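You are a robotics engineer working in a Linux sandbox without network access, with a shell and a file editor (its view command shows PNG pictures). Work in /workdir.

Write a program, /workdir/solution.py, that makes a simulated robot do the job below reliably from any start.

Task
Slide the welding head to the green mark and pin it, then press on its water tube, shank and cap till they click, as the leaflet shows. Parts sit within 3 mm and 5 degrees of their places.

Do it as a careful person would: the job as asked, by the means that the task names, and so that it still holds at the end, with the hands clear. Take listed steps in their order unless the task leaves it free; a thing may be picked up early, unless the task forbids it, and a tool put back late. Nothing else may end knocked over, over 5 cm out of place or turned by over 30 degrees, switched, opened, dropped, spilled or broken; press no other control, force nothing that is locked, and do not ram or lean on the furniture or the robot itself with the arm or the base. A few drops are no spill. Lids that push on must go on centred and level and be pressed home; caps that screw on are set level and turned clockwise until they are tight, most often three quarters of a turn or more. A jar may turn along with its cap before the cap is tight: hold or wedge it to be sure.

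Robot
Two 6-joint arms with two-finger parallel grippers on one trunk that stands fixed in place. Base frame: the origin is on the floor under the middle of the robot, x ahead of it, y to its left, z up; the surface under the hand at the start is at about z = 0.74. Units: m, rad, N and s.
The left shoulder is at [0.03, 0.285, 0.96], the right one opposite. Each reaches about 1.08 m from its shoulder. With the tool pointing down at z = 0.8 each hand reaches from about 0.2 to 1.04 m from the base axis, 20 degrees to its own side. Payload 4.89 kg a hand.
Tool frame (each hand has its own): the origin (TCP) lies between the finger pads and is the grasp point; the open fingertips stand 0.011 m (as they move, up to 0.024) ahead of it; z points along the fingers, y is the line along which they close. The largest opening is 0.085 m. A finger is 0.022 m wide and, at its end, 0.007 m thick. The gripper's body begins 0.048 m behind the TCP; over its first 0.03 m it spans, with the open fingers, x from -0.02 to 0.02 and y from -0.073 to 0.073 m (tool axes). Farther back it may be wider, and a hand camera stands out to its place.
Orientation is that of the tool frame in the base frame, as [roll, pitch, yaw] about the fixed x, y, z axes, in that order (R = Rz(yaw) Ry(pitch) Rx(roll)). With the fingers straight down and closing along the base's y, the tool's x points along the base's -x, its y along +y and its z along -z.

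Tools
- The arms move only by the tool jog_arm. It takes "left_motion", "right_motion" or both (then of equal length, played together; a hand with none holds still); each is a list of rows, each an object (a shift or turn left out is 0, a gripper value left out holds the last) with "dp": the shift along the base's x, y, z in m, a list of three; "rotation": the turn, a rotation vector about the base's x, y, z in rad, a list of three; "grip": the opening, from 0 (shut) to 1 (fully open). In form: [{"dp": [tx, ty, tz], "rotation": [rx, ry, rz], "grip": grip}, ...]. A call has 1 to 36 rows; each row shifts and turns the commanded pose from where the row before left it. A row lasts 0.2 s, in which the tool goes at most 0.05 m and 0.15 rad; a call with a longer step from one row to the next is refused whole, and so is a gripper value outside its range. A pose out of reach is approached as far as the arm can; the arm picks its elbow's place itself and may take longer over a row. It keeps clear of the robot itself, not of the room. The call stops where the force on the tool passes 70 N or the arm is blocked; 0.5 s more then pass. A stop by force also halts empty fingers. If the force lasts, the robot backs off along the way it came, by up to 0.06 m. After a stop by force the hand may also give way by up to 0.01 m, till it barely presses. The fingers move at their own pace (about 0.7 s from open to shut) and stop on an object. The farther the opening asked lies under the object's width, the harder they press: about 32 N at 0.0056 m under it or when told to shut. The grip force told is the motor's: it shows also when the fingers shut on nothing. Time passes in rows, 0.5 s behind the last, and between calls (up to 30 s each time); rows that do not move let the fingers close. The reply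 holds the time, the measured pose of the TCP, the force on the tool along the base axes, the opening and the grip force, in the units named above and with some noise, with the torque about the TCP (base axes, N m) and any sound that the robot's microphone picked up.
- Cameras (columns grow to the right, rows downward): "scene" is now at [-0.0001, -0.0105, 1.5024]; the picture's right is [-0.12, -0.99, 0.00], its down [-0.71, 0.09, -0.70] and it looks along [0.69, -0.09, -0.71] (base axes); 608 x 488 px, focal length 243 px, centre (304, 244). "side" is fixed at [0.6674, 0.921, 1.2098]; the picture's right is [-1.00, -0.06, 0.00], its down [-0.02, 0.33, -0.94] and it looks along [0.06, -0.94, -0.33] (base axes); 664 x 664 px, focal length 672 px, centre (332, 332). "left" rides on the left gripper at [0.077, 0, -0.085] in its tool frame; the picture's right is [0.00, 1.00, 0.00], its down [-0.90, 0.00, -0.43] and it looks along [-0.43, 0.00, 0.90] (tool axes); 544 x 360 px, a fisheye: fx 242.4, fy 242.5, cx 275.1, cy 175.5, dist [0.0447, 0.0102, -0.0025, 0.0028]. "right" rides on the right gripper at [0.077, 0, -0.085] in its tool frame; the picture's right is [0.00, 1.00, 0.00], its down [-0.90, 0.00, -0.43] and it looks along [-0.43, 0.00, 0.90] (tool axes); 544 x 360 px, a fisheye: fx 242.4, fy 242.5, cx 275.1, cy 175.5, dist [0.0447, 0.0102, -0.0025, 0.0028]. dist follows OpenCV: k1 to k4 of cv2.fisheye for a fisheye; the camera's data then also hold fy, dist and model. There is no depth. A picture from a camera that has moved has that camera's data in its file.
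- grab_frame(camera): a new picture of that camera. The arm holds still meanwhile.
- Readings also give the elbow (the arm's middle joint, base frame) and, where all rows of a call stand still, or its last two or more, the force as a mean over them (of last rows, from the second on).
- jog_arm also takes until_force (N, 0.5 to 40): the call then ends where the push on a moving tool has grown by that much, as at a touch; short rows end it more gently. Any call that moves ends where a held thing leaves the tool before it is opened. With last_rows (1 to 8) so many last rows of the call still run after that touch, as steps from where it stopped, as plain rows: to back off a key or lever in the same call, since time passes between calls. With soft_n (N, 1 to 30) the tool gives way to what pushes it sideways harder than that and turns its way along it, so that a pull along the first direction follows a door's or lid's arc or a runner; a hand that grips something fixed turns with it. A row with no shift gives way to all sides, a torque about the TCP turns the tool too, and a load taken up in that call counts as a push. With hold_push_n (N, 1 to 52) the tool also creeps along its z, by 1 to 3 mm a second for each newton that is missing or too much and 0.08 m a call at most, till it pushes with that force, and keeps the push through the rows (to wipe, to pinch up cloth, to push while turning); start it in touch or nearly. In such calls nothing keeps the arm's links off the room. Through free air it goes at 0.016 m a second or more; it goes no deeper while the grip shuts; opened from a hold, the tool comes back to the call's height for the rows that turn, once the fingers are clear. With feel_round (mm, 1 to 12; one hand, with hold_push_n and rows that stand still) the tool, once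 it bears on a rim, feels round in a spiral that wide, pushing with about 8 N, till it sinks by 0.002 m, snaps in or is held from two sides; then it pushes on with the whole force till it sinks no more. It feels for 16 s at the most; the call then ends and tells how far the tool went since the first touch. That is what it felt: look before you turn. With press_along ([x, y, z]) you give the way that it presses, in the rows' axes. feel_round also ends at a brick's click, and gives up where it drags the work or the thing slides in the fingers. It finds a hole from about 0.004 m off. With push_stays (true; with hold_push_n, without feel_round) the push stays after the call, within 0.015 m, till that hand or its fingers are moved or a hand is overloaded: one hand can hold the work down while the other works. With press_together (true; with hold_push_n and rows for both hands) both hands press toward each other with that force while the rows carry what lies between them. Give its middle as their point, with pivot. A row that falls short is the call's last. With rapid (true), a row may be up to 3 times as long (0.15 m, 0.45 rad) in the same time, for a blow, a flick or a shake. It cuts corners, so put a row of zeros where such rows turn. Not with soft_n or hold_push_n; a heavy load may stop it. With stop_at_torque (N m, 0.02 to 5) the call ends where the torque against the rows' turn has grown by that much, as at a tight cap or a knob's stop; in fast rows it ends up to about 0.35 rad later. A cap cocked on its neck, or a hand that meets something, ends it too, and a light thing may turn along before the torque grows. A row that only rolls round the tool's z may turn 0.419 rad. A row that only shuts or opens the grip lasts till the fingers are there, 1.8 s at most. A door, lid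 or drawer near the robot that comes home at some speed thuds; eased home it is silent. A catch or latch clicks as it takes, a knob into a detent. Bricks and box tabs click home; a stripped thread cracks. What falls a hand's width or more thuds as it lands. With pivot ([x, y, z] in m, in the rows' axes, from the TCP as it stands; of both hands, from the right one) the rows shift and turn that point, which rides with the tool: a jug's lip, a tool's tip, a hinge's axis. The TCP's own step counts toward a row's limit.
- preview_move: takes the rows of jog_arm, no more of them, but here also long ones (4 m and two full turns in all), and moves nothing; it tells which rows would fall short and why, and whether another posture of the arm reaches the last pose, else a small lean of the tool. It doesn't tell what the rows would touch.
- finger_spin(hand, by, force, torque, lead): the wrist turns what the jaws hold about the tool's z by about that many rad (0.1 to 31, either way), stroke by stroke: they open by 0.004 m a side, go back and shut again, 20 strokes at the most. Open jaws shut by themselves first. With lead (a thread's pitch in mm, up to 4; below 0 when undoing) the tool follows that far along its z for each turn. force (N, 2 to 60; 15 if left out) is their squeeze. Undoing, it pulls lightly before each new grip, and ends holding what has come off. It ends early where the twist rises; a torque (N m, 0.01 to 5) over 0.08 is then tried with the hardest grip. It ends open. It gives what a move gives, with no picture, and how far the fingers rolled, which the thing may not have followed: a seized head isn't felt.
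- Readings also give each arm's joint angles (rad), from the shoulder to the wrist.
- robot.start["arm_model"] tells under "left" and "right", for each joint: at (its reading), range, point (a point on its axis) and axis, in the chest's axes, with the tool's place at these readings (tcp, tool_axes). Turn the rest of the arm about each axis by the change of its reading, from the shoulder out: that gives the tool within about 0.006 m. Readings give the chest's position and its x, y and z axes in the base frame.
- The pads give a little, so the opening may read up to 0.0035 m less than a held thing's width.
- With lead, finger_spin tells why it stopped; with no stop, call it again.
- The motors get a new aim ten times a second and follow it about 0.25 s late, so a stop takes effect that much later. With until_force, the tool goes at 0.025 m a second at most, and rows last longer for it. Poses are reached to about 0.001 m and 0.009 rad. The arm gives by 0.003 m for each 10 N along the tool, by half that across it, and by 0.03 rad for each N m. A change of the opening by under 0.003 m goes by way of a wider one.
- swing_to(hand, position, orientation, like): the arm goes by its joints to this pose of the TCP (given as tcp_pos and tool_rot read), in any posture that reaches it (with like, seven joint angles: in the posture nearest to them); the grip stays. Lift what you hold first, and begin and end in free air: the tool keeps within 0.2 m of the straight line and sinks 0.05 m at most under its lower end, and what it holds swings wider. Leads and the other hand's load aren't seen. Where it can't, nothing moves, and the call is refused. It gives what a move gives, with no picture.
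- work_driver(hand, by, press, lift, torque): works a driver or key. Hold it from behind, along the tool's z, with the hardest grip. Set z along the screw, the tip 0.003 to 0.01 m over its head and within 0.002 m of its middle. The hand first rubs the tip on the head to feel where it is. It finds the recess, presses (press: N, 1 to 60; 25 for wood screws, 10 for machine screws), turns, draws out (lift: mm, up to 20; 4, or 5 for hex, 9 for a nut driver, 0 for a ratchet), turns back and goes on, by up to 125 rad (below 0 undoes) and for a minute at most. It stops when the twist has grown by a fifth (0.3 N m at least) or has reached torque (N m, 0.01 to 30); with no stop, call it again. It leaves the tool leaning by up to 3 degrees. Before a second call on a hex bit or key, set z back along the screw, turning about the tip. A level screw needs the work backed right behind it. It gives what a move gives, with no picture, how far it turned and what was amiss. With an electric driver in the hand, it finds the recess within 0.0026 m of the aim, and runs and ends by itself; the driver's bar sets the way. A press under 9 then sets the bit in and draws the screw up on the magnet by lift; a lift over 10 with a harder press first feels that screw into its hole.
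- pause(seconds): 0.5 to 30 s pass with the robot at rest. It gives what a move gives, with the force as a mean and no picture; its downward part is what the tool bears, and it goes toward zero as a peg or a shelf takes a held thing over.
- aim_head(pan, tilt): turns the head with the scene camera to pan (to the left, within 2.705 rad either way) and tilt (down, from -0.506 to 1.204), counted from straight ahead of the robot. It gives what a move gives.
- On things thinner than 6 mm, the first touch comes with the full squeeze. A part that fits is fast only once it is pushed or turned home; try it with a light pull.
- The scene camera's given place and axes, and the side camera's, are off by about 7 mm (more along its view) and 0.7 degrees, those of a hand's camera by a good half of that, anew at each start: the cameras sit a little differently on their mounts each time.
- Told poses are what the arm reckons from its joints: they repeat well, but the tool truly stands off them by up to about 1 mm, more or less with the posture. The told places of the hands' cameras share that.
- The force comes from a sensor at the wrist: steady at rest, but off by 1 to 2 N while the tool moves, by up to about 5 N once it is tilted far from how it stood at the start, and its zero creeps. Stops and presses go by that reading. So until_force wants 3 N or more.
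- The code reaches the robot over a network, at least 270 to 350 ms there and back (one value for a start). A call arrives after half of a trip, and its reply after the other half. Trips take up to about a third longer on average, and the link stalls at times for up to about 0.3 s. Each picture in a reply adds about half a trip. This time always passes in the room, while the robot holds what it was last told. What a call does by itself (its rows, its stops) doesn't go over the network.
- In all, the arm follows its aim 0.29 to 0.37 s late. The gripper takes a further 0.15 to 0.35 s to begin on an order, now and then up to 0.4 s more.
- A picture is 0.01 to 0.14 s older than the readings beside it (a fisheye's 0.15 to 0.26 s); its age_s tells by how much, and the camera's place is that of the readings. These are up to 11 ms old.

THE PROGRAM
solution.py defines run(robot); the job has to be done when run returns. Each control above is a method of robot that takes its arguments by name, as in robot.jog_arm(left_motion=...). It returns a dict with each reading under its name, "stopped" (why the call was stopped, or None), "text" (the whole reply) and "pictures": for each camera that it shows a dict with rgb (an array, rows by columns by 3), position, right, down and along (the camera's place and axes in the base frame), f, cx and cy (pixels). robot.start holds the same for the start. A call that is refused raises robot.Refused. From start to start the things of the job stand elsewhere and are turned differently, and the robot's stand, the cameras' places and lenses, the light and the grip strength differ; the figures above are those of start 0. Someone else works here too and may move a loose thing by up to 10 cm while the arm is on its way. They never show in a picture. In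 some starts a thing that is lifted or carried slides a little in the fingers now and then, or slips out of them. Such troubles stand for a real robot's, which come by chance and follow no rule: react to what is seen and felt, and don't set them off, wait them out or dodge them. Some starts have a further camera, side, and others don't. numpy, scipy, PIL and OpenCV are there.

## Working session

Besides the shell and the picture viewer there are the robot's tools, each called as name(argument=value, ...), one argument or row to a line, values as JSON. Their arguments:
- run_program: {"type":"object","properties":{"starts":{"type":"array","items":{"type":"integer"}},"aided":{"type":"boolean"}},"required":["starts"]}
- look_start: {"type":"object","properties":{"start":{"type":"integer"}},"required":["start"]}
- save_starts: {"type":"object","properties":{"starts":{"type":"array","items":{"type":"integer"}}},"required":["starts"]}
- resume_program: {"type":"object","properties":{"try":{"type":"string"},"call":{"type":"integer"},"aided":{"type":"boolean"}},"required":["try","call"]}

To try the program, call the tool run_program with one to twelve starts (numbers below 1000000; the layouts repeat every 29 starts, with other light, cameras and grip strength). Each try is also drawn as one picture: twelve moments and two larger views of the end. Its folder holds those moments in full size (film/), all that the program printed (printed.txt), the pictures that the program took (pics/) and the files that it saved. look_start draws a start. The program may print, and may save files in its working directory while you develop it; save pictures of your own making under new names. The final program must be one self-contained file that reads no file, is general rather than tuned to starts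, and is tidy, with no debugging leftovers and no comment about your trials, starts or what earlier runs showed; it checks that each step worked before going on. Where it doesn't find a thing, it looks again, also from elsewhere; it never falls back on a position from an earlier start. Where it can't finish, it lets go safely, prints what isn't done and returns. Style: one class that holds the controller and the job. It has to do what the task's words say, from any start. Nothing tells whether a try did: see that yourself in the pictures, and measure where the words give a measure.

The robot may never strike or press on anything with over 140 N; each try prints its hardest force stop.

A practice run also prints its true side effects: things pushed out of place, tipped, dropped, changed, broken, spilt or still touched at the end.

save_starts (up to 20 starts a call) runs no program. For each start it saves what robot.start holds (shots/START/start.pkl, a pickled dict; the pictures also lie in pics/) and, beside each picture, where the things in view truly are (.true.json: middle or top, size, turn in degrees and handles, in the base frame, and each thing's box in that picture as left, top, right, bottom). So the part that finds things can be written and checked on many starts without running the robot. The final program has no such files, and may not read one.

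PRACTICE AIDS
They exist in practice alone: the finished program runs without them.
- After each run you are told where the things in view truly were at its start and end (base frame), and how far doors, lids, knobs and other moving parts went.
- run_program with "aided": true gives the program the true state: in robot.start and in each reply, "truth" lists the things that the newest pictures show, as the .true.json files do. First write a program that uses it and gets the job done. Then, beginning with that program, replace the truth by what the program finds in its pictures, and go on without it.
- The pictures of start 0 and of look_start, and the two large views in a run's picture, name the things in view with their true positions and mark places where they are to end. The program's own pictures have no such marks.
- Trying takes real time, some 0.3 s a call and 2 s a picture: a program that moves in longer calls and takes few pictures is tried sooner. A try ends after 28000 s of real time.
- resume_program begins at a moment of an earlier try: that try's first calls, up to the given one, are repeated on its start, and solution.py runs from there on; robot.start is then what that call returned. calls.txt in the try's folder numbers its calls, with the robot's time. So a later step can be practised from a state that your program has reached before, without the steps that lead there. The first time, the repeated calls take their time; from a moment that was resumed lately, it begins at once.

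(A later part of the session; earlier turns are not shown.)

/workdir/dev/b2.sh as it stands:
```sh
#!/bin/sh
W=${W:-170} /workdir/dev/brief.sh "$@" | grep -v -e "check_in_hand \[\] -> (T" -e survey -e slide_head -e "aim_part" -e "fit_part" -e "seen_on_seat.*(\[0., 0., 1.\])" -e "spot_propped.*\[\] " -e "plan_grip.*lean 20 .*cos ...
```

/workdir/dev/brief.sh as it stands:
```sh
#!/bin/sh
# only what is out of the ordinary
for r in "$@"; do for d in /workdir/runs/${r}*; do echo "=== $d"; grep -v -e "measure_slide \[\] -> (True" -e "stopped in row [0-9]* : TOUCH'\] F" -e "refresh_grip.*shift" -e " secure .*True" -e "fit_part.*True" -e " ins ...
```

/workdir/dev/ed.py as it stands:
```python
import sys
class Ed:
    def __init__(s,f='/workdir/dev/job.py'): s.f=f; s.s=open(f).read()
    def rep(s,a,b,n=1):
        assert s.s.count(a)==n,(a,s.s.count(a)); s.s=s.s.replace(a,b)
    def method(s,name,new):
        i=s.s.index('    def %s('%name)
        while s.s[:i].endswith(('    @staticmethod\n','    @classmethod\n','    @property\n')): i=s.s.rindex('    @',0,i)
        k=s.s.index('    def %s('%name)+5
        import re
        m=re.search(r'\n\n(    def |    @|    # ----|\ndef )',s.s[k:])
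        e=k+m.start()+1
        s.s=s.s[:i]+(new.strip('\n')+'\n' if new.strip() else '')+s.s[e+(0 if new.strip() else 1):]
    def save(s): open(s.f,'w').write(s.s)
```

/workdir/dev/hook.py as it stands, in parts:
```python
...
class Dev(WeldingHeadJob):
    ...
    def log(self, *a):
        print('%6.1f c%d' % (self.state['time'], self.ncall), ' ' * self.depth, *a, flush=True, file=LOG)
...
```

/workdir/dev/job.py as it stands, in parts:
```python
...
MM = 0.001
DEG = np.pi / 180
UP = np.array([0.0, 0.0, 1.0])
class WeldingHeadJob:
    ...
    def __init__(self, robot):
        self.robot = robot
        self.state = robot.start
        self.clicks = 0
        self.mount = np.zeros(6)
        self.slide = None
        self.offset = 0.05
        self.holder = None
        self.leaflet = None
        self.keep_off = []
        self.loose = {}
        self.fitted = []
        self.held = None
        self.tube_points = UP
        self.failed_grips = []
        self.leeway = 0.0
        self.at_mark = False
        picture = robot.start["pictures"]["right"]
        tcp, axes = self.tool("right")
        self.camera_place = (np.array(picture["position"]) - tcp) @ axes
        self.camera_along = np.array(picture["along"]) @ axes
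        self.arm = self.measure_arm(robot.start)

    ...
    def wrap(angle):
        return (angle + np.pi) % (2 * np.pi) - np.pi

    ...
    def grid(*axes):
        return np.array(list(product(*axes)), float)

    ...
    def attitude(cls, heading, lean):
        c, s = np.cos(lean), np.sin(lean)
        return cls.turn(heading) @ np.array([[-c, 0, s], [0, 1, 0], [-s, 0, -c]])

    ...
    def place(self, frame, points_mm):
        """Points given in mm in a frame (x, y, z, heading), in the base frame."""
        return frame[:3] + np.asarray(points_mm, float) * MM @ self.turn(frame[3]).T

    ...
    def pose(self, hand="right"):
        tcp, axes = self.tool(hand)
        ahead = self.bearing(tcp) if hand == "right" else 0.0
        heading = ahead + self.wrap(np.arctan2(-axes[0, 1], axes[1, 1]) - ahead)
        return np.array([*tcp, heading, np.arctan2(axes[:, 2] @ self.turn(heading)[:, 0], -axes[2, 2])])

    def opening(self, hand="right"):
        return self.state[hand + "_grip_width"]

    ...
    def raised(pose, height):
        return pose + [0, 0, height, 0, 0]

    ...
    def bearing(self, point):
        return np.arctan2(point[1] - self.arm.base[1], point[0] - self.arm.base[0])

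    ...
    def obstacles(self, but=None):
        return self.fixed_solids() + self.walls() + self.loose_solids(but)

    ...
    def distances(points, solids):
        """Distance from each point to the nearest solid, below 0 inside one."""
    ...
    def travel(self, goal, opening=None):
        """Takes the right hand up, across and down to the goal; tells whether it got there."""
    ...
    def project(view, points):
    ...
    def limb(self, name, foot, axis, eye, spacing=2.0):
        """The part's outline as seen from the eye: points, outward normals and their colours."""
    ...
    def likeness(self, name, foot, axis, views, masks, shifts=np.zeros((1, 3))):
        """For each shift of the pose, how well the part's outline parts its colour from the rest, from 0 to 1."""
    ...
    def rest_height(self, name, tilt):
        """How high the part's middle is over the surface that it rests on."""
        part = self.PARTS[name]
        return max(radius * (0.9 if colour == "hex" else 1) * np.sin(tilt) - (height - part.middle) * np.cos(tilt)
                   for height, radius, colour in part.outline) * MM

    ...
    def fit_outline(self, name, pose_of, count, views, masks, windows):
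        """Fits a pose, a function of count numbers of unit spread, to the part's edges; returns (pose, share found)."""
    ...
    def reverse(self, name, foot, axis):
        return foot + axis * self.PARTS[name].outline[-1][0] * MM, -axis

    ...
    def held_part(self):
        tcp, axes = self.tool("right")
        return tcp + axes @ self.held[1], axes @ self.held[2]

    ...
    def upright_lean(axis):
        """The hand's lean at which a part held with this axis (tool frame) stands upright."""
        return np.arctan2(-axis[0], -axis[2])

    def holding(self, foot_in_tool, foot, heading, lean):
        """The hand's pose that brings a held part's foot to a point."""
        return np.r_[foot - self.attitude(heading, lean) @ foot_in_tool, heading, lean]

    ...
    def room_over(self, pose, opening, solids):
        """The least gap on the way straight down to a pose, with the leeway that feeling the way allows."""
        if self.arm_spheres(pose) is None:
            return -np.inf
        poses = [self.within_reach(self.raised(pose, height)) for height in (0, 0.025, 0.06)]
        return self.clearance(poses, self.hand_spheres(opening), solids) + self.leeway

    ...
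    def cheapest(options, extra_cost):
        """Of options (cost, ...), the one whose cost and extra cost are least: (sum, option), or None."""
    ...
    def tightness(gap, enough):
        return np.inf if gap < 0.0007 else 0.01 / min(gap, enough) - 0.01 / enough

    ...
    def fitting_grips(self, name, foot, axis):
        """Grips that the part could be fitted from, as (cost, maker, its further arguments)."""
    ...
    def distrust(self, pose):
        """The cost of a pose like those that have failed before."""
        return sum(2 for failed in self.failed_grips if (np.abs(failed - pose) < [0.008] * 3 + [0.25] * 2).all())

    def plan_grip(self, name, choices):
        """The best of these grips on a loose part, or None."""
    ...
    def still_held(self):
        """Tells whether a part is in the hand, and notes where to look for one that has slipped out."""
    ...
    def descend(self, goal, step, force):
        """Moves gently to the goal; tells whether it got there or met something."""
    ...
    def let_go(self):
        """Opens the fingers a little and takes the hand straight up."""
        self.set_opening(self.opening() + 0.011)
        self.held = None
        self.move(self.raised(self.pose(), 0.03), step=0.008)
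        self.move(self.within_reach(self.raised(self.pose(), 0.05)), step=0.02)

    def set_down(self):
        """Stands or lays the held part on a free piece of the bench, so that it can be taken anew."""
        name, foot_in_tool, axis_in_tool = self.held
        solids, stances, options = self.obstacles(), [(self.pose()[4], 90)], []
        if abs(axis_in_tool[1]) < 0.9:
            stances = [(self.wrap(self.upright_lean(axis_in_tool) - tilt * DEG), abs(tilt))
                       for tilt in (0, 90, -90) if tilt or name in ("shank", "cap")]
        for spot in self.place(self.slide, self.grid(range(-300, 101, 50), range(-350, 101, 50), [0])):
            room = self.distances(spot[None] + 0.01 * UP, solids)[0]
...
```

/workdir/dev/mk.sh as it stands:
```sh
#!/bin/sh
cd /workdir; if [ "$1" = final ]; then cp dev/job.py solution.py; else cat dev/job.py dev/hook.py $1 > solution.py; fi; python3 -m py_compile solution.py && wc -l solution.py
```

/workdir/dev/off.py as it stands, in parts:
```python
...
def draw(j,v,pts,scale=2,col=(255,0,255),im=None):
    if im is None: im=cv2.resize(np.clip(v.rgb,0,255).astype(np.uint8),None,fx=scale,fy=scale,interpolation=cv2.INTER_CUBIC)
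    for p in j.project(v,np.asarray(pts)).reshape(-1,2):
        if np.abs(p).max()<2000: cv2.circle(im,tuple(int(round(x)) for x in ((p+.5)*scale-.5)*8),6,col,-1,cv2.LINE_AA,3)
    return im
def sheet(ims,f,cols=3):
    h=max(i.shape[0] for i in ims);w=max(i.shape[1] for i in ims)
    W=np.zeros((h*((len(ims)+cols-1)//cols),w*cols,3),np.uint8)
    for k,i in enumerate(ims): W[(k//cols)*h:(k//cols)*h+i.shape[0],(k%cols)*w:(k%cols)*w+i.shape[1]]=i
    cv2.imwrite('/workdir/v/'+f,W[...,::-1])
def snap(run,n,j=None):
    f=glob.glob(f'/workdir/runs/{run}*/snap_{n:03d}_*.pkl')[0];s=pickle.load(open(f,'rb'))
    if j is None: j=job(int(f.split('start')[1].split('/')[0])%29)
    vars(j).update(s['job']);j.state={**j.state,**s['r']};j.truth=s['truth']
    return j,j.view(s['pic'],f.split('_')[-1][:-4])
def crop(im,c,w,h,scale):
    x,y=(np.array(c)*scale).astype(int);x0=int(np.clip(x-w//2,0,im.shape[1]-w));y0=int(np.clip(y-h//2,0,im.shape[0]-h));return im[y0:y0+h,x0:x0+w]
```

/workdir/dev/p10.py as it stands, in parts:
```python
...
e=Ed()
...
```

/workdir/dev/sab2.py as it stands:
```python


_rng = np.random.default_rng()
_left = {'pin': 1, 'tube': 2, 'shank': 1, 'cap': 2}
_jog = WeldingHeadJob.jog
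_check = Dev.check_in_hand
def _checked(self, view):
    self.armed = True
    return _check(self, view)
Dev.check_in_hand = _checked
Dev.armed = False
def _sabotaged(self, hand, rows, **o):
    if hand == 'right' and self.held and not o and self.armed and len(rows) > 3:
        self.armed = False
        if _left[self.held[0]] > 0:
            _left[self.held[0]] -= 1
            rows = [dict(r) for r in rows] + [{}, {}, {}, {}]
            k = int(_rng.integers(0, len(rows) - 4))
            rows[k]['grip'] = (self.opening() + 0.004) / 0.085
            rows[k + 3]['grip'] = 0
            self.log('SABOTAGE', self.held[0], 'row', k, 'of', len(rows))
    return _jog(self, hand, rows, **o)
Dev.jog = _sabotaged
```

```bash
cd /workdir/dev; cat > t20.py <<'E'
from off import *
j,v=snap('028_start36',37)
f,a=j.loose['pin'];print(f,a,np.arctan2(a[1],a[0])/DEG,j.bearing(f)/DEG,j.pose(),j.held,j.leaflet)
for c,m,args in sorted(j.fitting_grips('pin',f,a),key=lambda e:e[0]):
    g=m('pin',f,a,*args);print(round(c,2),np.array(args[:2])/DEG,args[2],j.room_over(g.pose,0.043,j.obstacles(but='pin')))
g=j.plan_grip('pin',j.fitting_grips('pin',f,a));print(g)
E
python3 t20.py
```

```text
[0.5424 0.1196 0.7532] [ 0.6489  0.7599 -0.0399] 49.50550101032948 48.20061064042845 [ 0.5678  0.1474  0.77    0.8546 -0.002 ] None [ 1.0691  0.2206  0.7398 -0.0129]
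0.01 [ 49.5055 -42.2841] 34 -inf
0.41 [ 49.5055 -42.2841] 39 -inf
0.51 [ 49.5055 -52.2841] 34 -inf
0.51 [ 49.5055 -32.2841] 34 -inf
0.91 [ 49.5055 -52.2841] 39 -inf
0.91 [ 49.5055 -32.2841] 39 -inf
1.01 [ 49.5055 -62.2841] 34 -inf
1.01 [ 49.5055 -22.2841] 34 0.03952576799715752
1.41 [ 49.5055 -62.2841] 39 -inf
1.41 [ 49.5055 -22.2841] 39 0.039326497720305005
None
```

```bash
cd /workdir/dev; cat > p11.py <<'E'
from ed import *
e=Ed()
e.method('set_down','''    def stances(self):
        """The hand's leans at which the held part would stand, lie or nearly lie, as (cost, lean)."""
        name, _, axis = self.held
        if abs(axis[1]) > 0.9:
            return [(1, self.pose()[4])]
        upright = self.upright_lean(axis)
        level = [self.wrap(upright + side * np.pi / 2) for side in (-1, 1)]
        stances = [(0, upright)] * (name in ("shank", "cap")) + [(1, lean) for lean in level]
        stances += [(1 + 6 * (abs(lean) - 0.7), 0.7 * np.sign(lean)) for lean in level if 0.7 < abs(lean) < 1.7]
        return [(cost, lean) for cost, lean in stances if abs(lean) < 72 * DEG]

    def set_down(self):
        """Stands or lays the held part on a free piece of the bench, so that it can be taken anew."""
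        name, foot_in_tool, axis_in_tool = self.held
        solids, stances, options = self.obstacles(), self.stances(), []
        for spot in self.place(self.slide, self.grid(range(-300, 101, 50), range(-350, 101, 50), [0])):
            room = self.distances(spot[None] + 0.01 * UP, solids)[0]
            if room > 0.06 and 0.45 < spot[0] < 0.85:
                cost = 0.3 / min(room, 0.14) + np.linalg.norm((spot - self.pose()[:3])[:2])
                options += [(cost + abs(turn) / 200 + more, spot, self.bearing(spot) + turn * DEG, lean)
                            for turn in range(-120, 121, 30) for more, lean in stances]

        def lay(spot, heading, lean):
            axis = self.attitude(heading, lean) @ axis_in_tool
            height = self.rest_height(name, np.arccos(np.clip(axis[2], -1, 1)))
            self.loose[name] = spot + UP * height - axis * self.PARTS[name].middle * MM, axis
            return self.holding(foot_in_tool, self.loose[name][0], heading, lean)

        def extra_cost(*option):
            pose = lay(*option)
            cost = self.tightness(self.room_over(pose, self.opening() + 0.011, solids), 0.02) + self.distrust(pose)
            grip = self.plan_grip(name, self.fitting_grips(name, *self.loose[name])) if cost < np.inf else None
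            return cost + (6 if grip is None else np.clip(4 * (grip.cost - 2), 0, 6))

        plan = self.cheapest(options, extra_cost)
        pose = plan and lay(*plan[1][1:])
        if plan is None or not self.travel(self.raised(pose, 0.03)):
            pose = self.raised(self.pose(), self.bench - self.pose()[2])
        self.failed_grips.append(pose)
        if self.still_held():
            self.descend(self.raised(pose, -0.01), 0.002, 3)
        if self.still_held():
            self.loose[name] = self.held_part()
            if name == "tube":
                self.tube_points = self.loose[name][1]
            self.let_go()
''')
e.rep("self.failed_grips = []","self.tried_poses = []")
e.save()
import re
s=open('job.py').read().replace('failed_grips','tried_poses').replace('"""The cost of a pose like those that have failed before."""','"""The cost of a pose like those that have not led on before."""').replace("for failed in self.tried_poses if (np.abs(failed - pose)","for tried in self.tried_poses if (np.abs(tried - pose)")
open('job.py','w').write(s)
E
python3 p11.py; grep -n "tried" job.py; cd ..; grep -n "pic 3[5-7]\|pic 8[12]" runs/028_start36/log.txt | head -3 | cut -c1-100; sed -n 96,101p runs/028_start36/calls.txt; cd dev; cat > t21.py <<'E'
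from off import *
j,v=snap('028_start34',82);j.tried_poses=[]
j.held=('tube',*j.reverse(*j.held));print(j.stances())
j.travel=lambda p,*a:(print('travel',p,j.loose[j.held[0]]),sys.exit())
t0=time.time()
try: j.set_down()
except SystemExit: print(time.time()-t0)
E
python3 t21.py
```

```text
97:        self.tried_poses = []
1148:        tried = []
1153:                if score > least and all(np.linalg.norm(point - other) > 0.05 for other in tried):
1154:                    tried.append(point)
1327:        return sum(2 for tried in self.tried_poses if (np.abs(tried - pose) < [0.008] * 3 + [0.25] * 2).all())
1394:        self.tried_poses.append(pose)
1420:        self.tried_poses.append(grip.pose)
1427:                self.tried_poses.pop()
1500:        self.tried_poses.append(pose)
29: 220.5 c99   inspect ['pin'] -> (True, 'tube [ 0.724 -0.174  0.78 ] t1 err [ 1.6 -0.  -0.4] t0 | 
30: 220.5 c99   plan_grip ['pin'] -> LIFT head 49 lean 0 h 39 open 43 w 23 cost 3.0 (pic 35, cpu 0.4
31: 241.9 c107   pick ['pin'] -> (True, 0.0226, 33.2, array([39.3184,  0.    , 12.5519])) (pic 37, c
96 214.9 s jog_arm
97 215.2 s grab_frame
98 220.5 s jog_arm
99 220.8 s grab_frame
100 225.8 s jog_arm
101 229.5 s jog_arm
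[(1, np.float64(-1.2450622557143514)), (np.float64(4.270373534286108), np.float64(-0.7))]
travel [ 0.7945 -0.3799  0.8151  0.5518 -0.7   ] (array([ 0.7872, -0.3848,  0.7772]), array([-0.7282, -0.4483, -0.5185]))
1.427931785583496
```

```bash
cd /workdir; dev/mk.sh dev/sab2.py
```

```text
1901 solution.py
```

run_program(
  starts=[36,38,40,41],
  aided=true,
)

```text
start 36: the program ran to its end; ended at 1002 s after 423 calls; force stops 0; side effects: none; picture: runs/029_start36/film.png
truly, at the start (base frame, m): locking pin middle [0.854, -0.163, 0.765], turned 111.0 degrees; brass water tube middle [0.722, -0.174, 0.78], turned -58.0 degrees; copper shank middle [0.948, -0.068, 0.788], turned -127.0 degrees; copper tip cap middle [0.94, -0.217, 0.75], turned -68.0 degrees; welding head middle [0.815, 0.174, 0.792], slid to 0.0 (shut 0.0, open 0.05)
truly, at the end (base frame, m): locking pin middle [0.792, 0.003, 0.788], turned 172.0 degrees; brass water tube middle [0.815, 0.055, 0.834], turned 137.0 degrees; copper shank middle [0.815, 0.055, 0.85], turned -164.0 degrees; copper tip cap middle [0.815, 0.055, 0.899], turned 5.0 degrees; grey parts holder middle [0.722, -0.174, 0.752], turned -58.0 degrees
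truly, parts that move: welding head slides from 0 (shut) to 50 (open) mm: 0 at the start, -0.4 to 50.7 on the way, 44.3 at the end
Done: the head is pinned at the mark, and tube, shank and cap have clicked home.

start 38: the program ran to its end; ended at 1154 s after 502 calls; force stops 0; side effects: none; picture: runs/029_start38/film.png
truly, at the start (base frame, m): locking pin middle [0.821, -0.241, 0.765], turned 17.0 degrees; brass water tube middle [0.642, -0.146, 0.78], turned -61.0 degrees; copper shank middle [0.849, -0.187, 0.788], turned -150.0 degrees; copper tip cap middle [0.642, -0.298, 0.75], turned 92.0 degrees; welding head middle [0.765, 0.125, 0.792], slid to 0.0 (shut 0.0, open 0.05); grey parts holder middle [0.642, -0.146, 0.752], turned -61.0 degrees
truly, at the end (base frame, m): locking pin middle [0.743, -0.045, 0.776], turned -92.0 degrees; brass water tube middle [0.765, 0.001, 0.834], turned 75.0 degrees; copper shank middle [0.765, 0.001, 0.85], turned -172.0 degrees; copper tip cap middle [0.765, 0.001, 0.899], turned -55.0 degrees; grey parts holder middle [0.642, -0.146, 0.752], turned -61.0 degrees
truly, parts that move: welding head slides from 0 (shut) to 50 (open) mm: 0 at the start, -0.4 to 50.7 on the way, 49.3 at the end
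Done: the head is pinned at the mark, and tube, shank and cap have clicked home.

start 40: the program ran to its end; ended at 1085 s after 458 calls; force stops 0; side effects: none; picture: runs/029_start40/film.png
truly, at the start (base frame, m): locking pin middle [0.945, -0.191, 0.765], turned 9.0 degrees; brass water tube middle [0.763, -0.279, 0.78], turned -111.0 degrees; copper shank middle [1.073, -0.157, 0.788], turned 81.0 degrees; copper tip cap middle [0.896, -0.234, 0.75], turned -118.0 degrees; welding head middle [0.815, 0.074, 0.792], slid to 0.0 (shut 0.0, open 0.05)
truly, at the end (base frame, m): locking pin middle [0.793, -0.095, 0.777], turned 35.0 degrees; brass water tube middle [0.815, -0.049, 0.834], turned 165.0 degrees; copper shank middle [0.815, -0.049, 0.85], turned 0.0 degrees; copper tip cap middle [0.815, -0.049, 0.899], turned 149.0 degrees; grey parts holder middle [0.763, -0.279, 0.752], turned -111.0 degrees
truly, parts that move: welding head slides from 0 (shut) to 50 (open) mm: 0 at the start, 0 to 50.3 on the way, 49.2 at the end
Done: the head is pinned at the mark, and tube, shank and cap have clicked home.

start 41: the program ran to its end; ended at 477 s after 216 calls; force stops 0; side effects: wh tube on the floor; picture: runs/029_start41/film.png
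truly, at the start (base frame, m): locking pin middle [0.662, -0.222, 0.765], turned -139.0 degrees; brass water tube middle [0.849, -0.209, 0.78], turned -73.0 degrees; copper shank middle [0.99, -0.164, 0.788], turned -11.0 degrees; copper tip cap middle [0.66, 0.006, 0.75], turned -18.0 degrees; welding head middle [0.815, 0.175, 0.792], slid to 0.0 (shut 0.0, open 0.05)
truly, at the end (base frame, m): locking pin middle [0.793, 0.005, 0.776], turned -77.0 degrees; brass water tube middle [0.382, -0.443, 0.003], turned 94.0 degrees; copper shank middle [0.99, -0.164, 0.788], turned -11.0 degrees; copper tip cap middle [0.66, 0.006, 0.75], turned -18.0 degrees
truly, parts that move: welding head slides from 0 (shut) to 50 (open) mm: 0 at the start, 0 to 51.3 on the way, 50.7 at the end
Stopped: the tube was not found. Not done: tube, shank, cap.
```

```bash
cd /workdir; awk '$1>80 && $1<420' runs/029_start36/log.txt | cut -c1-220 | grep -v "fit_in_hand\|spot_propped" | head -90; grep measure_slide runs/029_start36/log.txt | cut -c1-160
```

```text
  90.6 c38   pick ['pin'] -> (True, 0.0229, 32.5, array([19.2783,  0.    , 59.8651])) (pic 14, cpu 0.2)
  93.9 c40    pic 15 true-believed [-0.6 -1.1  0.8] tilt 1 / 0.3
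  93.9 c40    measure_slide [] -> (True, [1, 3, 4, 5], array([0.8155, 0.05  , 0.7396, 0.0016]), np.float64(0.0003)) (pic 15, cpu 0.0)
  93.9 c40    check_in_hand [] -> (np.True_, array([18.3204, -0.2759, 59.7561]), np.float64(19.6), 'true-believed [-1.2 -1.3  0.4] tilt 1 / 0.8') (pic 15, cpu 0.3)
  93.9 c40     SABOTAGE pin row 0 of 11
  98.7 c41   aim_part [] -> (False, '', array([45., 19.])) (pic 15, cpu 0.4)
 105.5 c46   seen_on_seat ['pin'] -> (array([0.7936, 0.0052, 0.7491]), array([0., 0., 1.])) (pic 17, cpu 0.1)
 105.5 c46  fit_part ['pin'] -> True (pic 17, cpu 5.0)
 113.0 c51   inspect ['tube'] -> (True, 'shank [ 0.948 -0.067  0.788] t0 err [0.4 1.  0.1] t0 | cap [ 0.941 -0.216  0.75 ] t0 err [ 1.2  0.6 -0.3] t0 | tube [ 0.723 -0.173  0.78 ] t0 err [ 1.1  0.8 -0.4] t0 holder [ 0.72
 113.0 c51   plan_grip ['tube'] -> fit head 20 lean 20 h 38 open 26 w 6 cost 0.2 (pic 19, cpu 0.0)
 128.8 c58   pick ['tube'] -> (True, 0.0059, 31.1, array([18.1006,  0.    , 59.2544])) (pic 21, cpu 0.2)
 132.2 c60    pic 22 true-believed [-1.3 -0.3  0.8] tilt 0 / 0.3
 132.2 c60    measure_slide [] -> (True, [1, 3, 4, 5], array([0.816 , 0.05  , 0.7398, 0.0013]), np.float64(0.0012)) (pic 22, cpu 0.0)
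 132.2 c60    check_in_hand [] -> (np.True_, array([18.4068,  0.3507, 58.7609]), np.float64(20.6), 'true-believed [-1.2 -0.6  0.4] tilt 0 / 0.8') (pic 22, cpu 0.3)
 132.2 c60     SABOTAGE tube row 6 of 16
 137.2 c61     . {} ['heard: thud'] F [-0.5, -0.7, 0.1] w 0.0 foot-seat [-0.2  0.6 41.8]
 137.2 c61   aim_part [] -> (False, '', array([ 0., 21.])) (pic 22, cpu 0.4)
 149.8 c68   seen_on_seat ['tube'] -> None (pic 25, cpu 1.4)
 149.8 c68  fit_part ['tube'] -> no (pic 25, cpu 3.8)
 177.9 c81   inspect ['tube'] -> (True, 'shank [ 0.948 -0.067  0.788] t0 err [0.4 1.  0.1] t0 | cap [ 0.941 -0.216  0.75 ] t0 err [ 1.2  0.6 -0.3] t0 | tube [0.673 0.003 0.745] t90 err [0.8 0.7 1.7] t90 holder [ 0.7229 -
 202.6 c92   inspect ['tube'] -> (True, 'shank [ 0.948 -0.067  0.788] t0 err [0.4 1.  0.1] t0 | cap [ 0.941 -0.216  0.75 ] t0 err [ 1.2  0.6 -0.3] t0 | tube [0.673 0.003 0.744] t89 err [0.8 0.7 1.4] t90 holder [ 0.7229 -
 202.6 c92   plan_grip ['tube'] -> fit head 15 lean -29 h 38 open 26 w 6 cost 0.9 (pic 35, cpu 0.0)
 222.6 c100   pick ['tube'] -> (True, 0.0056, 31.6, array([29.946 ,  0.    , 44.0284])) (pic 37, cpu 0.2)
 227.3 c102    pic 38 true-believed [ 1.8 -0.4 -0.5] tilt 0 / 0.2
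 227.3 c102    measure_slide [] -> (False, [3, 5], array([0.816 , 0.05  , 0.7398, 0.0013]), np.float64(0.0012)) (pic 38, cpu 0.0)
 227.3 c102    check_in_hand [] -> (np.True_, array([30.9272,  0.0933, 45.2718]), np.float64(59.9), 'true-believed [ 1.3 -0.5  0.9] tilt 0 / 0.3') (pic 38, cpu 0.2)
 227.3 c102     SABOTAGE tube row 1 of 11
 231.2 c103     . {} ['heard: thud'] F [-0.7, 2.1, 1.1] w 0.0 foot-seat [-0.5  0.3 40.7]
 231.2 c103   aim_part [] -> (False, '', array([-0., 60.])) (pic 38, cpu 0.3)
 243.7 c110   seen_on_seat ['tube'] -> None (pic 41, cpu 1.3)
 243.7 c110  fit_part ['tube'] -> no (pic 41, cpu 9.8)
 271.6 c123   inspect ['tube'] -> (True, 'shank [ 0.948 -0.067  0.788] t0 err [0.4 1.  0.1] t0 | cap [ 0.941 -0.216  0.75 ] t0 err [ 1.2  0.6 -0.3] t0 | tube [ 0.813 -0.023  0.783] t82 err [0.7 0.1 0.5] t81 holder [ 0.72
 271.6 c123   plan_grip ['tube'] -> LIFT head 92 lean 0 h 20 open 26 w 6 cost 5.2 (pic 46, cpu 0.5)
 291.8 c126    . {'until_force': 6} ['stopped in row 17 : TOUCH'] F [-0.2, -0.6, 1.4] w 0.0263 
 293.1 c127    . {'until_force': 6} ['stopped in row 3 : TOUCH'] F [-0.4, -0.7, 1.8] w 0.0263 
 295.3 c128   pick ['tube'] -> (False, 0.0263, 0.0, None) (pic 47, cpu 0.1)
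 295.3 c128  fit_part ['tube'] -> no (pic 47, cpu 9.9)
 319.1 c140   inspect ['tube'] -> (True, 'shank [ 0.948 -0.067  0.788] t0 err [-0.2  0.7  0.4] t0 | cap [ 0.941 -0.216  0.75 ] t0 err [ 1.2  0.6 -0.3] t0 | tube [ 0.812 -0.024  0.782] t81 err [ 0.3 -0.5 -0. ] t81 holder 
 319.1 c140   plan_grip ['tube'] -> LIFT head 93 lean 15 h 34 open 26 w 6 cost 5.8 (pic 52, cpu 0.9)
 337.6 c143    TRUTH moved locking pin [0.794, -0.005, 0.788] -> [0.793, -0.001, 0.788] 76 174.0
 337.6 c143    . {'until_force': 6} ['stopped in row 18 : TOUCH'] F [0.0, -0.1, -0.4] w 0.0259 
 339.2 c144    TRUTH moved locking pin [0.793, -0.001, 0.788] -> [0.793, -0.015, 0.796] 2 147.0
 339.2 c145    follow_part ['tube'] -> LOST (pic 54, cpu 0.1)
 342.0 c146    TRUTH moved locking pin [0.793, -0.015, 0.796] -> [0.793, 0.001, 0.788] 76 174.0
 342.0 c146   pick ['tube'] -> (False, 0.0259, 0.0, None) (pic 54, cpu 0.2)
 342.0 c146  fit_part ['tube'] -> no (pic 54, cpu 9.0)
 365.2 c158   inspect ['tube'] -> (True, 'shank [ 0.949 -0.067  0.788] t0 err [0.5 0.8 0.3] t0 | cap [ 0.941 -0.216  0.75 ] t0 err [ 1.2  0.6 -0.3] t0 | tube [ 0.813 -0.018  0.782] t82 err [ 0.6  0.2 -0.4] t81 holder [ 0
 365.2 c158   plan_grip ['tube'] -> LIFT head -88 lean -15 h 20 open 26 w 6 cost 5.6 (pic 59, cpu 0.7)
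 387.9 c165   pick ['tube'] -> (True, 0.0056, 31.0, array([-20.2754,   0.    ,  11.1226])) (pic 61, cpu 0.2)
 405.1 c167    . {'until_force': 3} ['stopped in row 13 : TOUCH'] F [-0.4, -0.4, 1.0] w 0.0056 foot-seat [-237.8  -20.4  -48.6]
 406.5 c168    . {'until_force': 3} ['stopped in row 3 : TOUCH'] F [-0.7, 0.2, 0.1] w 0.0056 foot-seat [-237.8  -20.3  -48.6]
 411.7 c171   set_down [] -> None (pic 61, cpu 6.4)
 411.7 c171  fit_part ['tube'] -> no (pic 61, cpu 16.1)
  39.5 c16   measure_slide [] -> (True, [0, 1, 3, 5], array([0.8156, 0.0501, 0.7397, 0.0018]), np.float64(0.0505)) (pic 7, cpu 0.0)
  53.5 c21   measure_slide [] -> (True, [0, 1, 3, 4, 5], array([0.8157, 0.0503, 0.7396, 0.0018]), np.float64(0.0024)) (pic 8, cpu 0.0)
  55.2 c23   measure_slide [] -> (True, [0, 1, 3, 4, 5], array([0.8157, 0.0502, 0.7396, 0.0018]), np.float64(0.0002)) (pic 9, cpu 0.0)
  59.4 c26   measure_slide [] -> (True, [0, 1, 3, 4, 5], array([0.8157, 0.0502, 0.7395, 0.0017]), np.float64(-0.0001)) (pic 10, cpu 0.0)
  93.9 c40    measure_slide [] -> (True, [1, 3, 4, 5], array([0.8155, 0.05  , 0.7396, 0.0016]), np.float64(0.0003)) (pic 15, cpu 0.0)
 132.2 c60    measure_slide [] -> (True, [1, 3, 4, 5], array([0.816 , 0.05  , 0.7398, 0.0013]), np.float64(0.0012)) (pic 22, cpu 0.0)
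 227.3 c102    measure_slide [] -> (False, [3, 5], array([0.816 , 0.05  , 0.7398, 0.0013]), np.float64(0.0012)) (pic 38, cpu 0.0)
 462.8 c194    measure_slide [] -> (True, [3, 4, 5], array([0.8153, 0.0502, 0.7397, 0.0014]), np.float64(0.0057)) (pic 69, cpu 0.0)
 518.7 c223    measure_slide [] -> (True, [0, 1, 3, 4, 5], array([0.8153, 0.0497, 0.7398, 0.0016]), np.float64(0.0058)) (pic 75, cpu 0.0)
 561.3 c239    measure_slide [] -> (True, [0, 1, 3, 4, 5], array([0.8153, 0.0499, 0.74  , 0.0021]), np.float64(0.0059)) (pic 77, cpu 0.0)
 647.4 c285    measure_slide [] -> (True, [0, 1, 3, 4, 5], array([0.8154, 0.0501, 0.7401, 0.0022]), np.float64(0.0061)) (pic 83, cpu 0.0)
 971.2 c412    measure_slide [] -> (True, [3, 4, 5], array([0.8152, 0.0499, 0.74  , 0.0022]), np.float64(0.0064)) (pic 124, cpu 0.0)
```

```bash
cd /workdir; for s in 41 38 40; do W=170 dev/b2.sh 029_start$s | grep -v "inspect\|TOUCH\|measure_slide\|spot_propped" | head -60; done
```

```text
=== /workdir/runs/029_start41
 97.6 c42 SABOTAGE pin row 0 of 11
 102.7 c43 . {} ['heard: thud'] F [-0.4, 0.2, 0.1] w 0.0 foot-seat [ 0.7 -0.3 49.3]
 114.7 c50 seen_on_seat ['pin'] -> None #19
 174.6 c78 . {'hold_push_n': 8, 'feel_round': 4} ['went: [0.0002, -0.0002, -0.0071]', 'it sank and bears again, or
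 178.7 c80 push_home [] -> (True, 'foot-seat [0.3 1.1 0.6]') #26
 215.5 c99 SABOTAGE tube row 2 of 16
 220.8 c100 . {} ['heard: thud'] F [0.0, -0.1, -0.1] w 0.0 foot-seat [-0.4 -0.2 41.7]
 233.8 c107 seen_on_seat ['tube'] -> None #35
 292.0 c131 plan_grip ['tube'] -> fit head 9 lean 1 h 38 open 26 w 6 cost 2.6 #45
 320.7 c141 SABOTAGE tube row 5 of 14
 325.4 c142 . {} ['heard: thud'] F [-0.4, -1.9, -1.0] w 0.0 foot-seat [ 0.9 -0.1 40.4]
 326.6 c143 TRUTH moved brass water tube [0.41, -0.034, 0.676] -> [0.388, -0.526, 0.003] 90 -86.0
 326.6 c143 . {} ['heard: thud, thud, thud'] F [-1.0, -1.3, -1.9] w 0.0 
 329.8 c144 TRUTH moved brass water tube [0.388, -0.526, 0.003] -> [0.382, -0.443, 0.003] 90 94.0
 338.6 c149 seen_on_seat ['tube'] -> None #51
 452.0 c205 look_at [] -> NO VIEW (([0.8145, 0.4692, 0.7391]), (0.8673750435582448), -0.4363323129985824, 0.3) #74
 469.3 c214 seen_on_seat ['tube'] -> None #78
=== /workdir/runs/029_start38
 97.7 c40 SABOTAGE pin row 1 of 11
 113.4 c48 seen_on_seat ['pin'] -> None #18
 167.3 c73 plan_grip ['pin'] -> fit head -67 lean -40 h 39 open 43 w 23 cost 1.6 #28
 217.9 c92 . {'hold_push_n': 8, 'feel_round': 4} ['went: [0.0007, 0.0019, 0.0002]', 'it sank and bears again, or i
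 221.6 c94 push_home [] -> (True, 'foot-seat [1.1 1. 4.5]') #31
 258.3 c113 SABOTAGE tube row 9 of 14
 286.7 c123 . {} ['heard: pop'] F [0.1, -0.4, -0.1] w 0.0 
 286.7 c123 press_top ['tube'] -> 0.00039217070128649834 #38
 299.0 c129 . {} ['heard: pop'] F [-0.5, -1.0, -0.2] w 0.0059 foot-seat [ 0.6 -0. 25.1]
 302.2 c131 SABOTAGE tube row 0 of 14
 306.8 c132 . {} ['heard: thud'] F [-0.2, -0.2, 0.8] w 0.0 foot-seat [ 0.2 0.9 41. ]
 319.7 c139 seen_on_seat ['tube'] -> None #42
 374.2 c164 plan_grip ['tube'] -> LIFT head 5 lean 0 h 48 open 26 w 6 cost 4.9 #52
 416.4 c177 set_down [] -> None #54
 440.9 c190 plan_grip ['tube'] -> fit head -104 lean -40 h 46 open 26 w 6 cost 1.7 #59
 464.8 c199 . {} ['the held thing left the tool'] F [-1.0, -1.8, 0.5] w 0.0 foot-seat [-241.5 80.5 89.2]
 464.8 c199 travel [] -> FAILED [ 0.741 -0.0941 0.9131 0.0013 0.8802] at [ 0.5093 0.0275 0.9124 -1.8246 -0.695 ] #61
 489.3 c211 plan_grip ['tube'] -> fit head -104 lean -40 h 38 open 26 w 6 cost 1.4 #66
 535.8 c230 push_home [] -> (True, 'foot-seat [-0.3 -0.4 0.4]') #69
 571.1 c248 SABOTAGE shank row 8 of 15
 577.7 c249 . {} ['heard: thud'] F [-1.4, -0.8, 0.0] w 0.0 foot-seat [ 0.3 0. 86. ]
 599.5 c257 press_top ['shank'] -> 0.000254323241592469 #76
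 629.1 c271 SABOTAGE cap row 2 of 9
 633.6 c272 . {} ['heard: thud, thud'] F [-0.3, -0.9, 0.1] w 0.0 foot-seat [ 0. 0.1 30.1]
 646.0 c279 seen_on_seat ['cap'] -> None #84
 669.9 c291 plan_grip ['cap'] -> LIFT head 111 lean 30 h 7 open 47 w 16 cost 20.2 #89
 669.9 c291 plan_drag ['cap'] -> cost 11.3 head 21 lean 15 shift [-47. -18.] #89
 692.5 c296 TRUTH moved copper tip cap [0.762, -0.086, 0.77] -> [0.736, -0.09, 0.77] 90 -113.0
 695.0 c297 drag ['cap'] -> [ 0.7168 -0.1021 0.8829 0.3662 0.262 ] #89
 719.1 c310 plan_grip ['cap'] -> LIFT head -42 lean -30 h 7 open 45 w 16 cost 10.7 #94
 719.1 c310 plan_drag ['cap'] -> cost 11.4 head 23 lean -15 shift [-46. -19.] #94
 738.7 c316 TRUTH moved copper tip cap [0.736, -0.09, 0.77] -> [0.681, -0.133, 0.75] 0 -116.0
 743.1 c318 . {} ['the held thing left the tool'] F [-0.2, 0.2, -0.1] w 0.0 foot-seat [-37.1 -84.5 -70.5]
 743.1 c318 travel [] -> FAILED [ 0.8237 -0.299 0.7956 0.1571 -0.5207] at [ 0.7402 -0.0962 0.8362 -0.7367 -0.5185] #96
 743.1 c318 set_down [] -> None #96
 776.0 c335 plan_grip ['cap'] -> LIFT head 27 lean 0 h 7 open 36 w 16 cost 3.9 #103
 815.5 c349 set_down [] -> None #105
 843.7 c363 . {} ['heard: thud', 'the held thing left the tool'] F [-0.1, -1.7, -1.5] w 0.0 foot-seat [ 47.8 -292.2 27.8]
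 843.7 c363 travel [] -> FAILED [ 0.7616 -0.0943 0.9482 0.0016 0.3439] at [ 0.8094 -0.2922 0.946 0.1572 0.344 ] #109
 888.5 c385 plan_grip ['cap'] -> fit head 149 lean -38 h 4.5 open 36 w 16 cost 1.3 #119
 919.6 c395 SABOTAGE cap row 2 of 9
 924.4 c396 . {} ['heard: thud, thud'] F [-1.6, -1.2, 0.2] w 0.0 foot-seat [-0.6 -0.3 29.8]
 937.0 c403 seen_on_seat ['cap'] -> None #125
 987.2 c427 plan_grip ['cap'] -> LIFT head 34 lean 0 h 7 open 32 w 16 cost 8.3 #135
1008.4 c434 TRUTH moved copper tip cap [0.695, -0.158, 0.748] -> [0.694, -0.161, 0.748] 90 165.0
1026.8 c441 set_down [] -> None #137
1050.6 c454 plan_grip ['cap'] -> fit head 6 lean -40 h 4.5 open 36 w 16 cost 0.0 #142
1070.3 c462 pick ['cap'] -> (False, 0.0023, 1.3, None) #144
1071.4 c463 TRUTH moved copper tip cap [0.737, -0.343, 0.749] -> [0.748, -0.344, 0.748] 90 118.0
1071.4 c463 . {} ['the held thing left the tool'] F [-0.4, -0.1, -0.4] w 0.0 
1095.8 c475 plan_grip ['cap'] -> fit head -151 lean -40 h 4.5 open 36 w 16 cost 1.4 #149
1139.4 c495 push_home [] -> (True, 'foot-seat [ 1.4 -0.7 0.1]') #152
=== /workdir/runs/029_start40
 94.7 c38 SABOTAGE pin row 6 of 11
 131.6 c56 SABOTAGE tube row 5 of 16
 137.5 c57 . {} ['heard: thud'] F [0.4, -0.4, 0.4] w 0.0 foot-seat [-0. 0.1 40.7]
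 150.8 c64 seen_on_seat ['tube'] -> None #23
 206.3 c88 plan_grip ['tube'] -> LIFT head 0 lean 0 h 6 open 26 w 6 cost 6.0 #33
 246.5 c101 set_down [] -> None #35
 270.5 c114 plan_grip ['tube'] -> fit head 28 lean -39 h 46 open 26 w 6 cost 0.4 #40
 298.0 c124 SABOTAGE tube row 2 of 11
 316.1 c132 seen_on_seat ['tube'] -> None #46
 375.2 c159 plan_grip ['tube'] -> fit head 72 lean -40 h 38 open 26 w 6 cost 0.6 #57
 447.6 c185 tap_round [] -> 0 #60
 447.6 c185 push_home [] -> (False, 'foot-seat [ 1.2 -1.8 0. ]') #60
 496.8 c204 tap_round [] -> 0 #61
 496.8 c204 push_home [] -> (False, 'foot-seat [ 1.7 -2.5 1.5]') #61
 528.1 c211 set_down [] -> None #61
 551.9 c223 plan_grip ['tube'] -> fit head -114 lean -40 h 46 open 26 w 6 cost 1.7 #66
 600.8 c244 push_home [] -> (True, 'foot-seat [-0.5 -0.3 0.6]') #69
 618.3 c254 plan_grip ['shank'] -> fit head 15 lean 40 h 38 open 44 w 24 cost 1.0 #72
 638.4 c263 SABOTAGE shank row 5 of 15
 656.1 c270 seen_on_seat ['shank'] -> None #78
 710.1 c294 travel [] -> FAILED [ 1.0031 -0.2114 0.8761 -2.2113 -0.3491] at [ 0.9962 -0.1845 0.8756 2.6771 -0.346 ] #88
 710.1 c294 travel [] -> FAILED [ 0.999 -0.2075 0.8761 -2.4731 -0.3491] at [ 0.9962 -0.1845 0.8756 2.6771 -0.346 ] #88
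 718.8 c296 plan_grip ['shank'] -> fit head -125 lean -43 h 38 open 44 w 24 cost 1.2 #89
 778.2 c317 push_home [] -> (True, 'foot-seat [ 0.6 -1. 0.6]') #92
 807.7 c330 TRUTH moved copper tip cap [0.896, -0.234, 0.75] -> [0.837, -0.233, 0.75] 0 -117.0
 807.7 c331 follow_part ['cap'] -> LOST #97
 811.1 c332 pick ['cap'] -> (False, 0.0361, 0.0, None) #97
 838.9 c346 SABOTAGE cap row 1 of 9
 842.5 c347 . {} ['heard: thud'] F [-0.6, -0.8, 0.2] w 0.0 foot-seat [ 0.5 -0.1 30.1]
 855.5 c354 seen_on_seat ['cap'] -> None #105
 904.8 c377 plan_grip ['cap'] -> LIFT head 98 lean 0 h 7 open 36 w 16 cost 6.3 #115
 943.1 c390 set_down [] -> None #117
 967.0 c403 plan_grip ['cap'] -> fit head 30 lean -37 h 4.5 open 36 w 16 cost 0.0 #122
 992.0 c413 SABOTAGE cap row 2 of 9
 996.5 c414 . {} ['heard: thud'] F [-0.8, -1.9, 0.2] w 0.0 foot-seat [-0.6 0.2 30.2]
1009.2 c421 seen_on_seat ['cap'] -> None #128
1029.5 c431 plan_grip ['cap'] -> fit head 50 lean 20 h 4.5 open 36 w 16 cost 1.3 #132
1070.7 c451 push_home [] -> (True, 'foot-seat [ 0.1 -0.5 0.8]') #135
```

```bash
cd /workdir/dev; awk '$1>255 && $1<305' ../runs/029_start38/log.txt | cut -c1-200 | grep -v "fit_in_hand\|spot_propped"; cat > t22.py <<'E'
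from off import *
import re
ims=[]
for f in sorted(glob.glob('/workdir/runs/02[2-9]_start*/log.txt')):
    run=f.split('/')[-2];out=[]
    for l in open(f):
        m=re.search(r"seen_on_seat \['(\w+)'\] -> \(array.*\[0., 0., 1.\].*pic (\d+)",l)
        if not m: continue
        name,n=m[1],int(m[2])
        try: j,v=snap(run,n)
        except Exception as e: continue
        seat=j.seat(name);rises=np.arange(-0.002,0.0151,0.0005)
        s=j.likeness(name,seat,UP,[v],[v.free],np.outer(rises,UP))
        r=rises[s>s.max()-0.02].mean()
        (_,_),share=j.fit_outline(name,lambda x:(seat+UP*r+x[:3]*[1*MM,1*MM,1*MM],UP),3,[v],[v.free],(2.5,1.5))
        out.append('%s %.2f/%.2f/%.1f'%(name,s.max(),share,r*1000))
        if run=='029_start36' and name=='pin':
            for k in (n-1,n):
                j,v=snap(run,k);ims.append(crop(draw(j,v,j.limb(name,seat+UP*r,UP,v.eye)[0],4),j.project(v,seat+.04*UP),500,500,4))
    print(run,*out,sep=' | ')
sheet(ims,'a.png',2)
E
python3 t22.py
```

```text
 255.1 c111   pick ['tube'] -> (True, 0.0059, 32.4, array([17.95  ,  0.    , 60.3543])) (pic 36, cpu 0.2)
 258.3 c113    pic 37 true-believed [-2.1 -0.1  0.5] tilt 1 / 0.3
 258.3 c113    measure_slide [] -> (True, [1, 3, 4, 5], array([ 0.7648, -0.0007,  0.7396,  0.0013]), np.float64(0.0019)) (pic 37, cpu 0.0)
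 258.3 c113    check_in_hand [] -> (np.True_, array([19.6724, -0.5828, 60.1495]), np.float64(21.2), 'true-believed [-1.4  0.5  0.9] tilt 1 / 1.8') (pic 37, cpu 0.3)
 258.3 c113     SABOTAGE tube row 9 of 14
 263.2 c114   aim_part [] -> (False, '', array([-5., 21.])) (pic 37, cpu 0.4)
 267.5 c117   seen_on_seat ['tube'] -> (array([0.7648, 0.0012, 0.8014]), array([0., 0., 1.])) (pic 38, cpu 0.1)
 280.0 c120    . {'until_force': 4} ['heard: snap', 'stopped in row 33 : TOUCH'] F [-0.6, 0.1, 1.6] w 0.0 
 281.8 c121    . {'until_force': 4} ['stopped in row 5 : TOUCH'] F [0.2, 0.2, 1.3] w 0.0 
 284.4 c122    . {'hold_push_n': 11} [] F [-2.2, -1.0, 10.6] w 0.0 
 286.7 c123    . {} ['heard: pop'] F [0.1, -0.4, -0.1] w 0.0 
 286.7 c123   press_top ['tube'] -> 0.00039217070128649834 (pic 38, cpu 0.1)
 286.7 c123  fit_part ['tube'] -> no (pic 38, cpu 3.7)
 286.7 c123   plan_grip ['tube'] -> fit head 1 lean 20 h 46 open 26 w 6 cost 0.7 (pic 38, cpu 0.1)
 296.8 c128    . {} ['heard: snap'] F [-0.1, -0.2, 0.8] w 0.0059 
 299.0 c129    . {} ['heard: pop'] F [-0.5, -1.0, -0.2] w 0.0059 foot-seat [ 0.6 -0.  25.1]
 299.0 c129   pick ['tube'] -> (True, 0.0059, 32.3, array([21.7606,  0.    , 67.5397])) (pic 38, cpu 0.0)
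 302.2 c131    pic 39 true-believed [ 0.4 -0.3  0.4] tilt 0 / 0.4
 302.2 c131    measure_slide [] -> (True, [1, 3, 4, 5], array([ 0.7648, -0.0007,  0.7396,  0.0013]), np.float64(0.0016)) (pic 39, cpu 0.0)
 302.2 c131    check_in_hand [] -> (np.True_, array([21.8995, -0.9133, 67.6386]), np.float64(20.4), 'true-believed [0.4 0.6 0.6] tilt 0 / 0.5') (pic 39, cpu 0.2)
 302.2 c131     SABOTAGE tube row 0 of 14
022_start13 | pin 0.91/0.97/2.3 | tube 0.90/0.93/-0.2 | shank 0.95/0.91/-0.2 | cap 0.99/0.97/0.0
022_start14 | pin 0.89/0.96/2.3 | tube 0.85/0.96/-1.0 | shank 0.95/0.90/-0.2 | cap 1.00/0.97/0.2
022_start15 | pin 0.87/0.97/2.0 | tube 0.96/0.93/-0.2 | shank 0.96/0.94/0.2 | cap 1.00/0.98/0.5
022_start17 | pin 0.91/0.96/2.3 | tube 0.84/0.94/-0.8 | shank 0.95/0.96/-0.2 | shank 0.96/0.96/-0.2 | cap 0.99/0.99/0.8
022_start2 | pin 0.87/0.97/2.3 | tube 0.82/0.95/-0.2 | shank 0.00/0.00/6.5 | cap 0.00/0.00/6.5
022_start23 | pin 0.87/0.97/2.3 | tube 0.82/0.95/-0.2 | shank 0.94/0.95/0.2 | cap 1.00/0.96/0.2
023_start2
024_start18 | pin 0.89/0.97/2.5 | tube 0.91/0.92/-0.8 | shank 0.96/0.94/-0.5 | cap 1.00/0.98/-0.8
024_start19 | pin 0.87/0.97/2.3 | tube 0.88/0.94/0.2 | shank 0.95/0.95/0.5 | cap 0.98/0.89/0.2
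024_start20
024_start21 | pin 0.89/0.97/2.0 | tube 0.93/0.93/0.2 | shank 0.90/0.88/0.5 | cap 1.00/0.98/1.2
024_start22 | pin 0.86/0.97/2.0
024_start25
025_start22 | tube 0.91/0.93/0.2 | shank 0.96/0.91/-0.5 | cap 0.97/0.99/-0.5
026_start10 | pin 0.87/0.95/2.0 | tube 0.89/0.96/-0.2 | shank 0.96/0.95/0.0 | cap 1.00/0.87/0.0
026_start20 | pin 0.69/0.93/3.8 | tube 0.83/0.96/-0.8 | shank 0.88/0.86/-1.8 | cap 0.70/0.99/-1.8
026_start25 | pin 0.85/0.96/2.5 | tube 0.90/0.96/-0.8 | shank 0.95/0.95/-0.8 | cap 1.00/0.98/0.0
026_start26 | pin 0.91/0.96/2.0 | tube 0.89/0.97/-0.8 | shank 0.95/0.95/0.5 | cap 1.00/0.96/2.3
026_start27 | pin 0.88/0.95/2.0 | tube 0.87/0.88/-0.5 | shank 0.95/0.93/0.0 | cap 1.00/0.97/0.8
026_start28 | pin 0.87/0.97/1.2
027_start28 | tube 0.89/0.91/0.0 | shank 0.95/0.92/-0.2 | cap 1.00/0.96/0.5
028_start30 | pin 0.90/0.96/1.8 | tube 0.93/0.95/0.8 | shank 0.96/0.96/0.0 | cap 0.99/0.98/0.5
028_start32 | pin 0.88/0.97/1.8 | tube 0.90/0.91/-0.8 | shank 0.87/0.88/1.2 | shank 0.87/0.89/1.0 | cap 1.00/0.98/1.2
028_start34 | pin 0.90/0.92/2.3 | tube 0.66/0.42/6.5 | tube 0.78/0.91/-1.0 | shank 0.95/0.95/-1.0 | cap 0.97/0.97/0.5
028_start36
029_start36 | pin 0.56/0.48/-1.0 | tube 0.88/0.94/-0.5 | shank 0.95/0.93/-0.2 | shank 0.95/0.92/0.0 | cap 0.92/0.96/1.2
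029_start38 | pin 0.83/0.97/2.5 | tube 0.92/0.94/1.8 | tube 0.90/0.92/1.2 | shank 0.95/0.87/0.5 | cap 1.00/0.94/1.5
029_start40 | pin 0.88/0.96/2.5 | tube 0.85/0.91/-1.3 | shank 0.92/0.94/-0.5 | cap 0.98/0.99/0.5
029_start41 | pin 0.85/0.96/2.5
```

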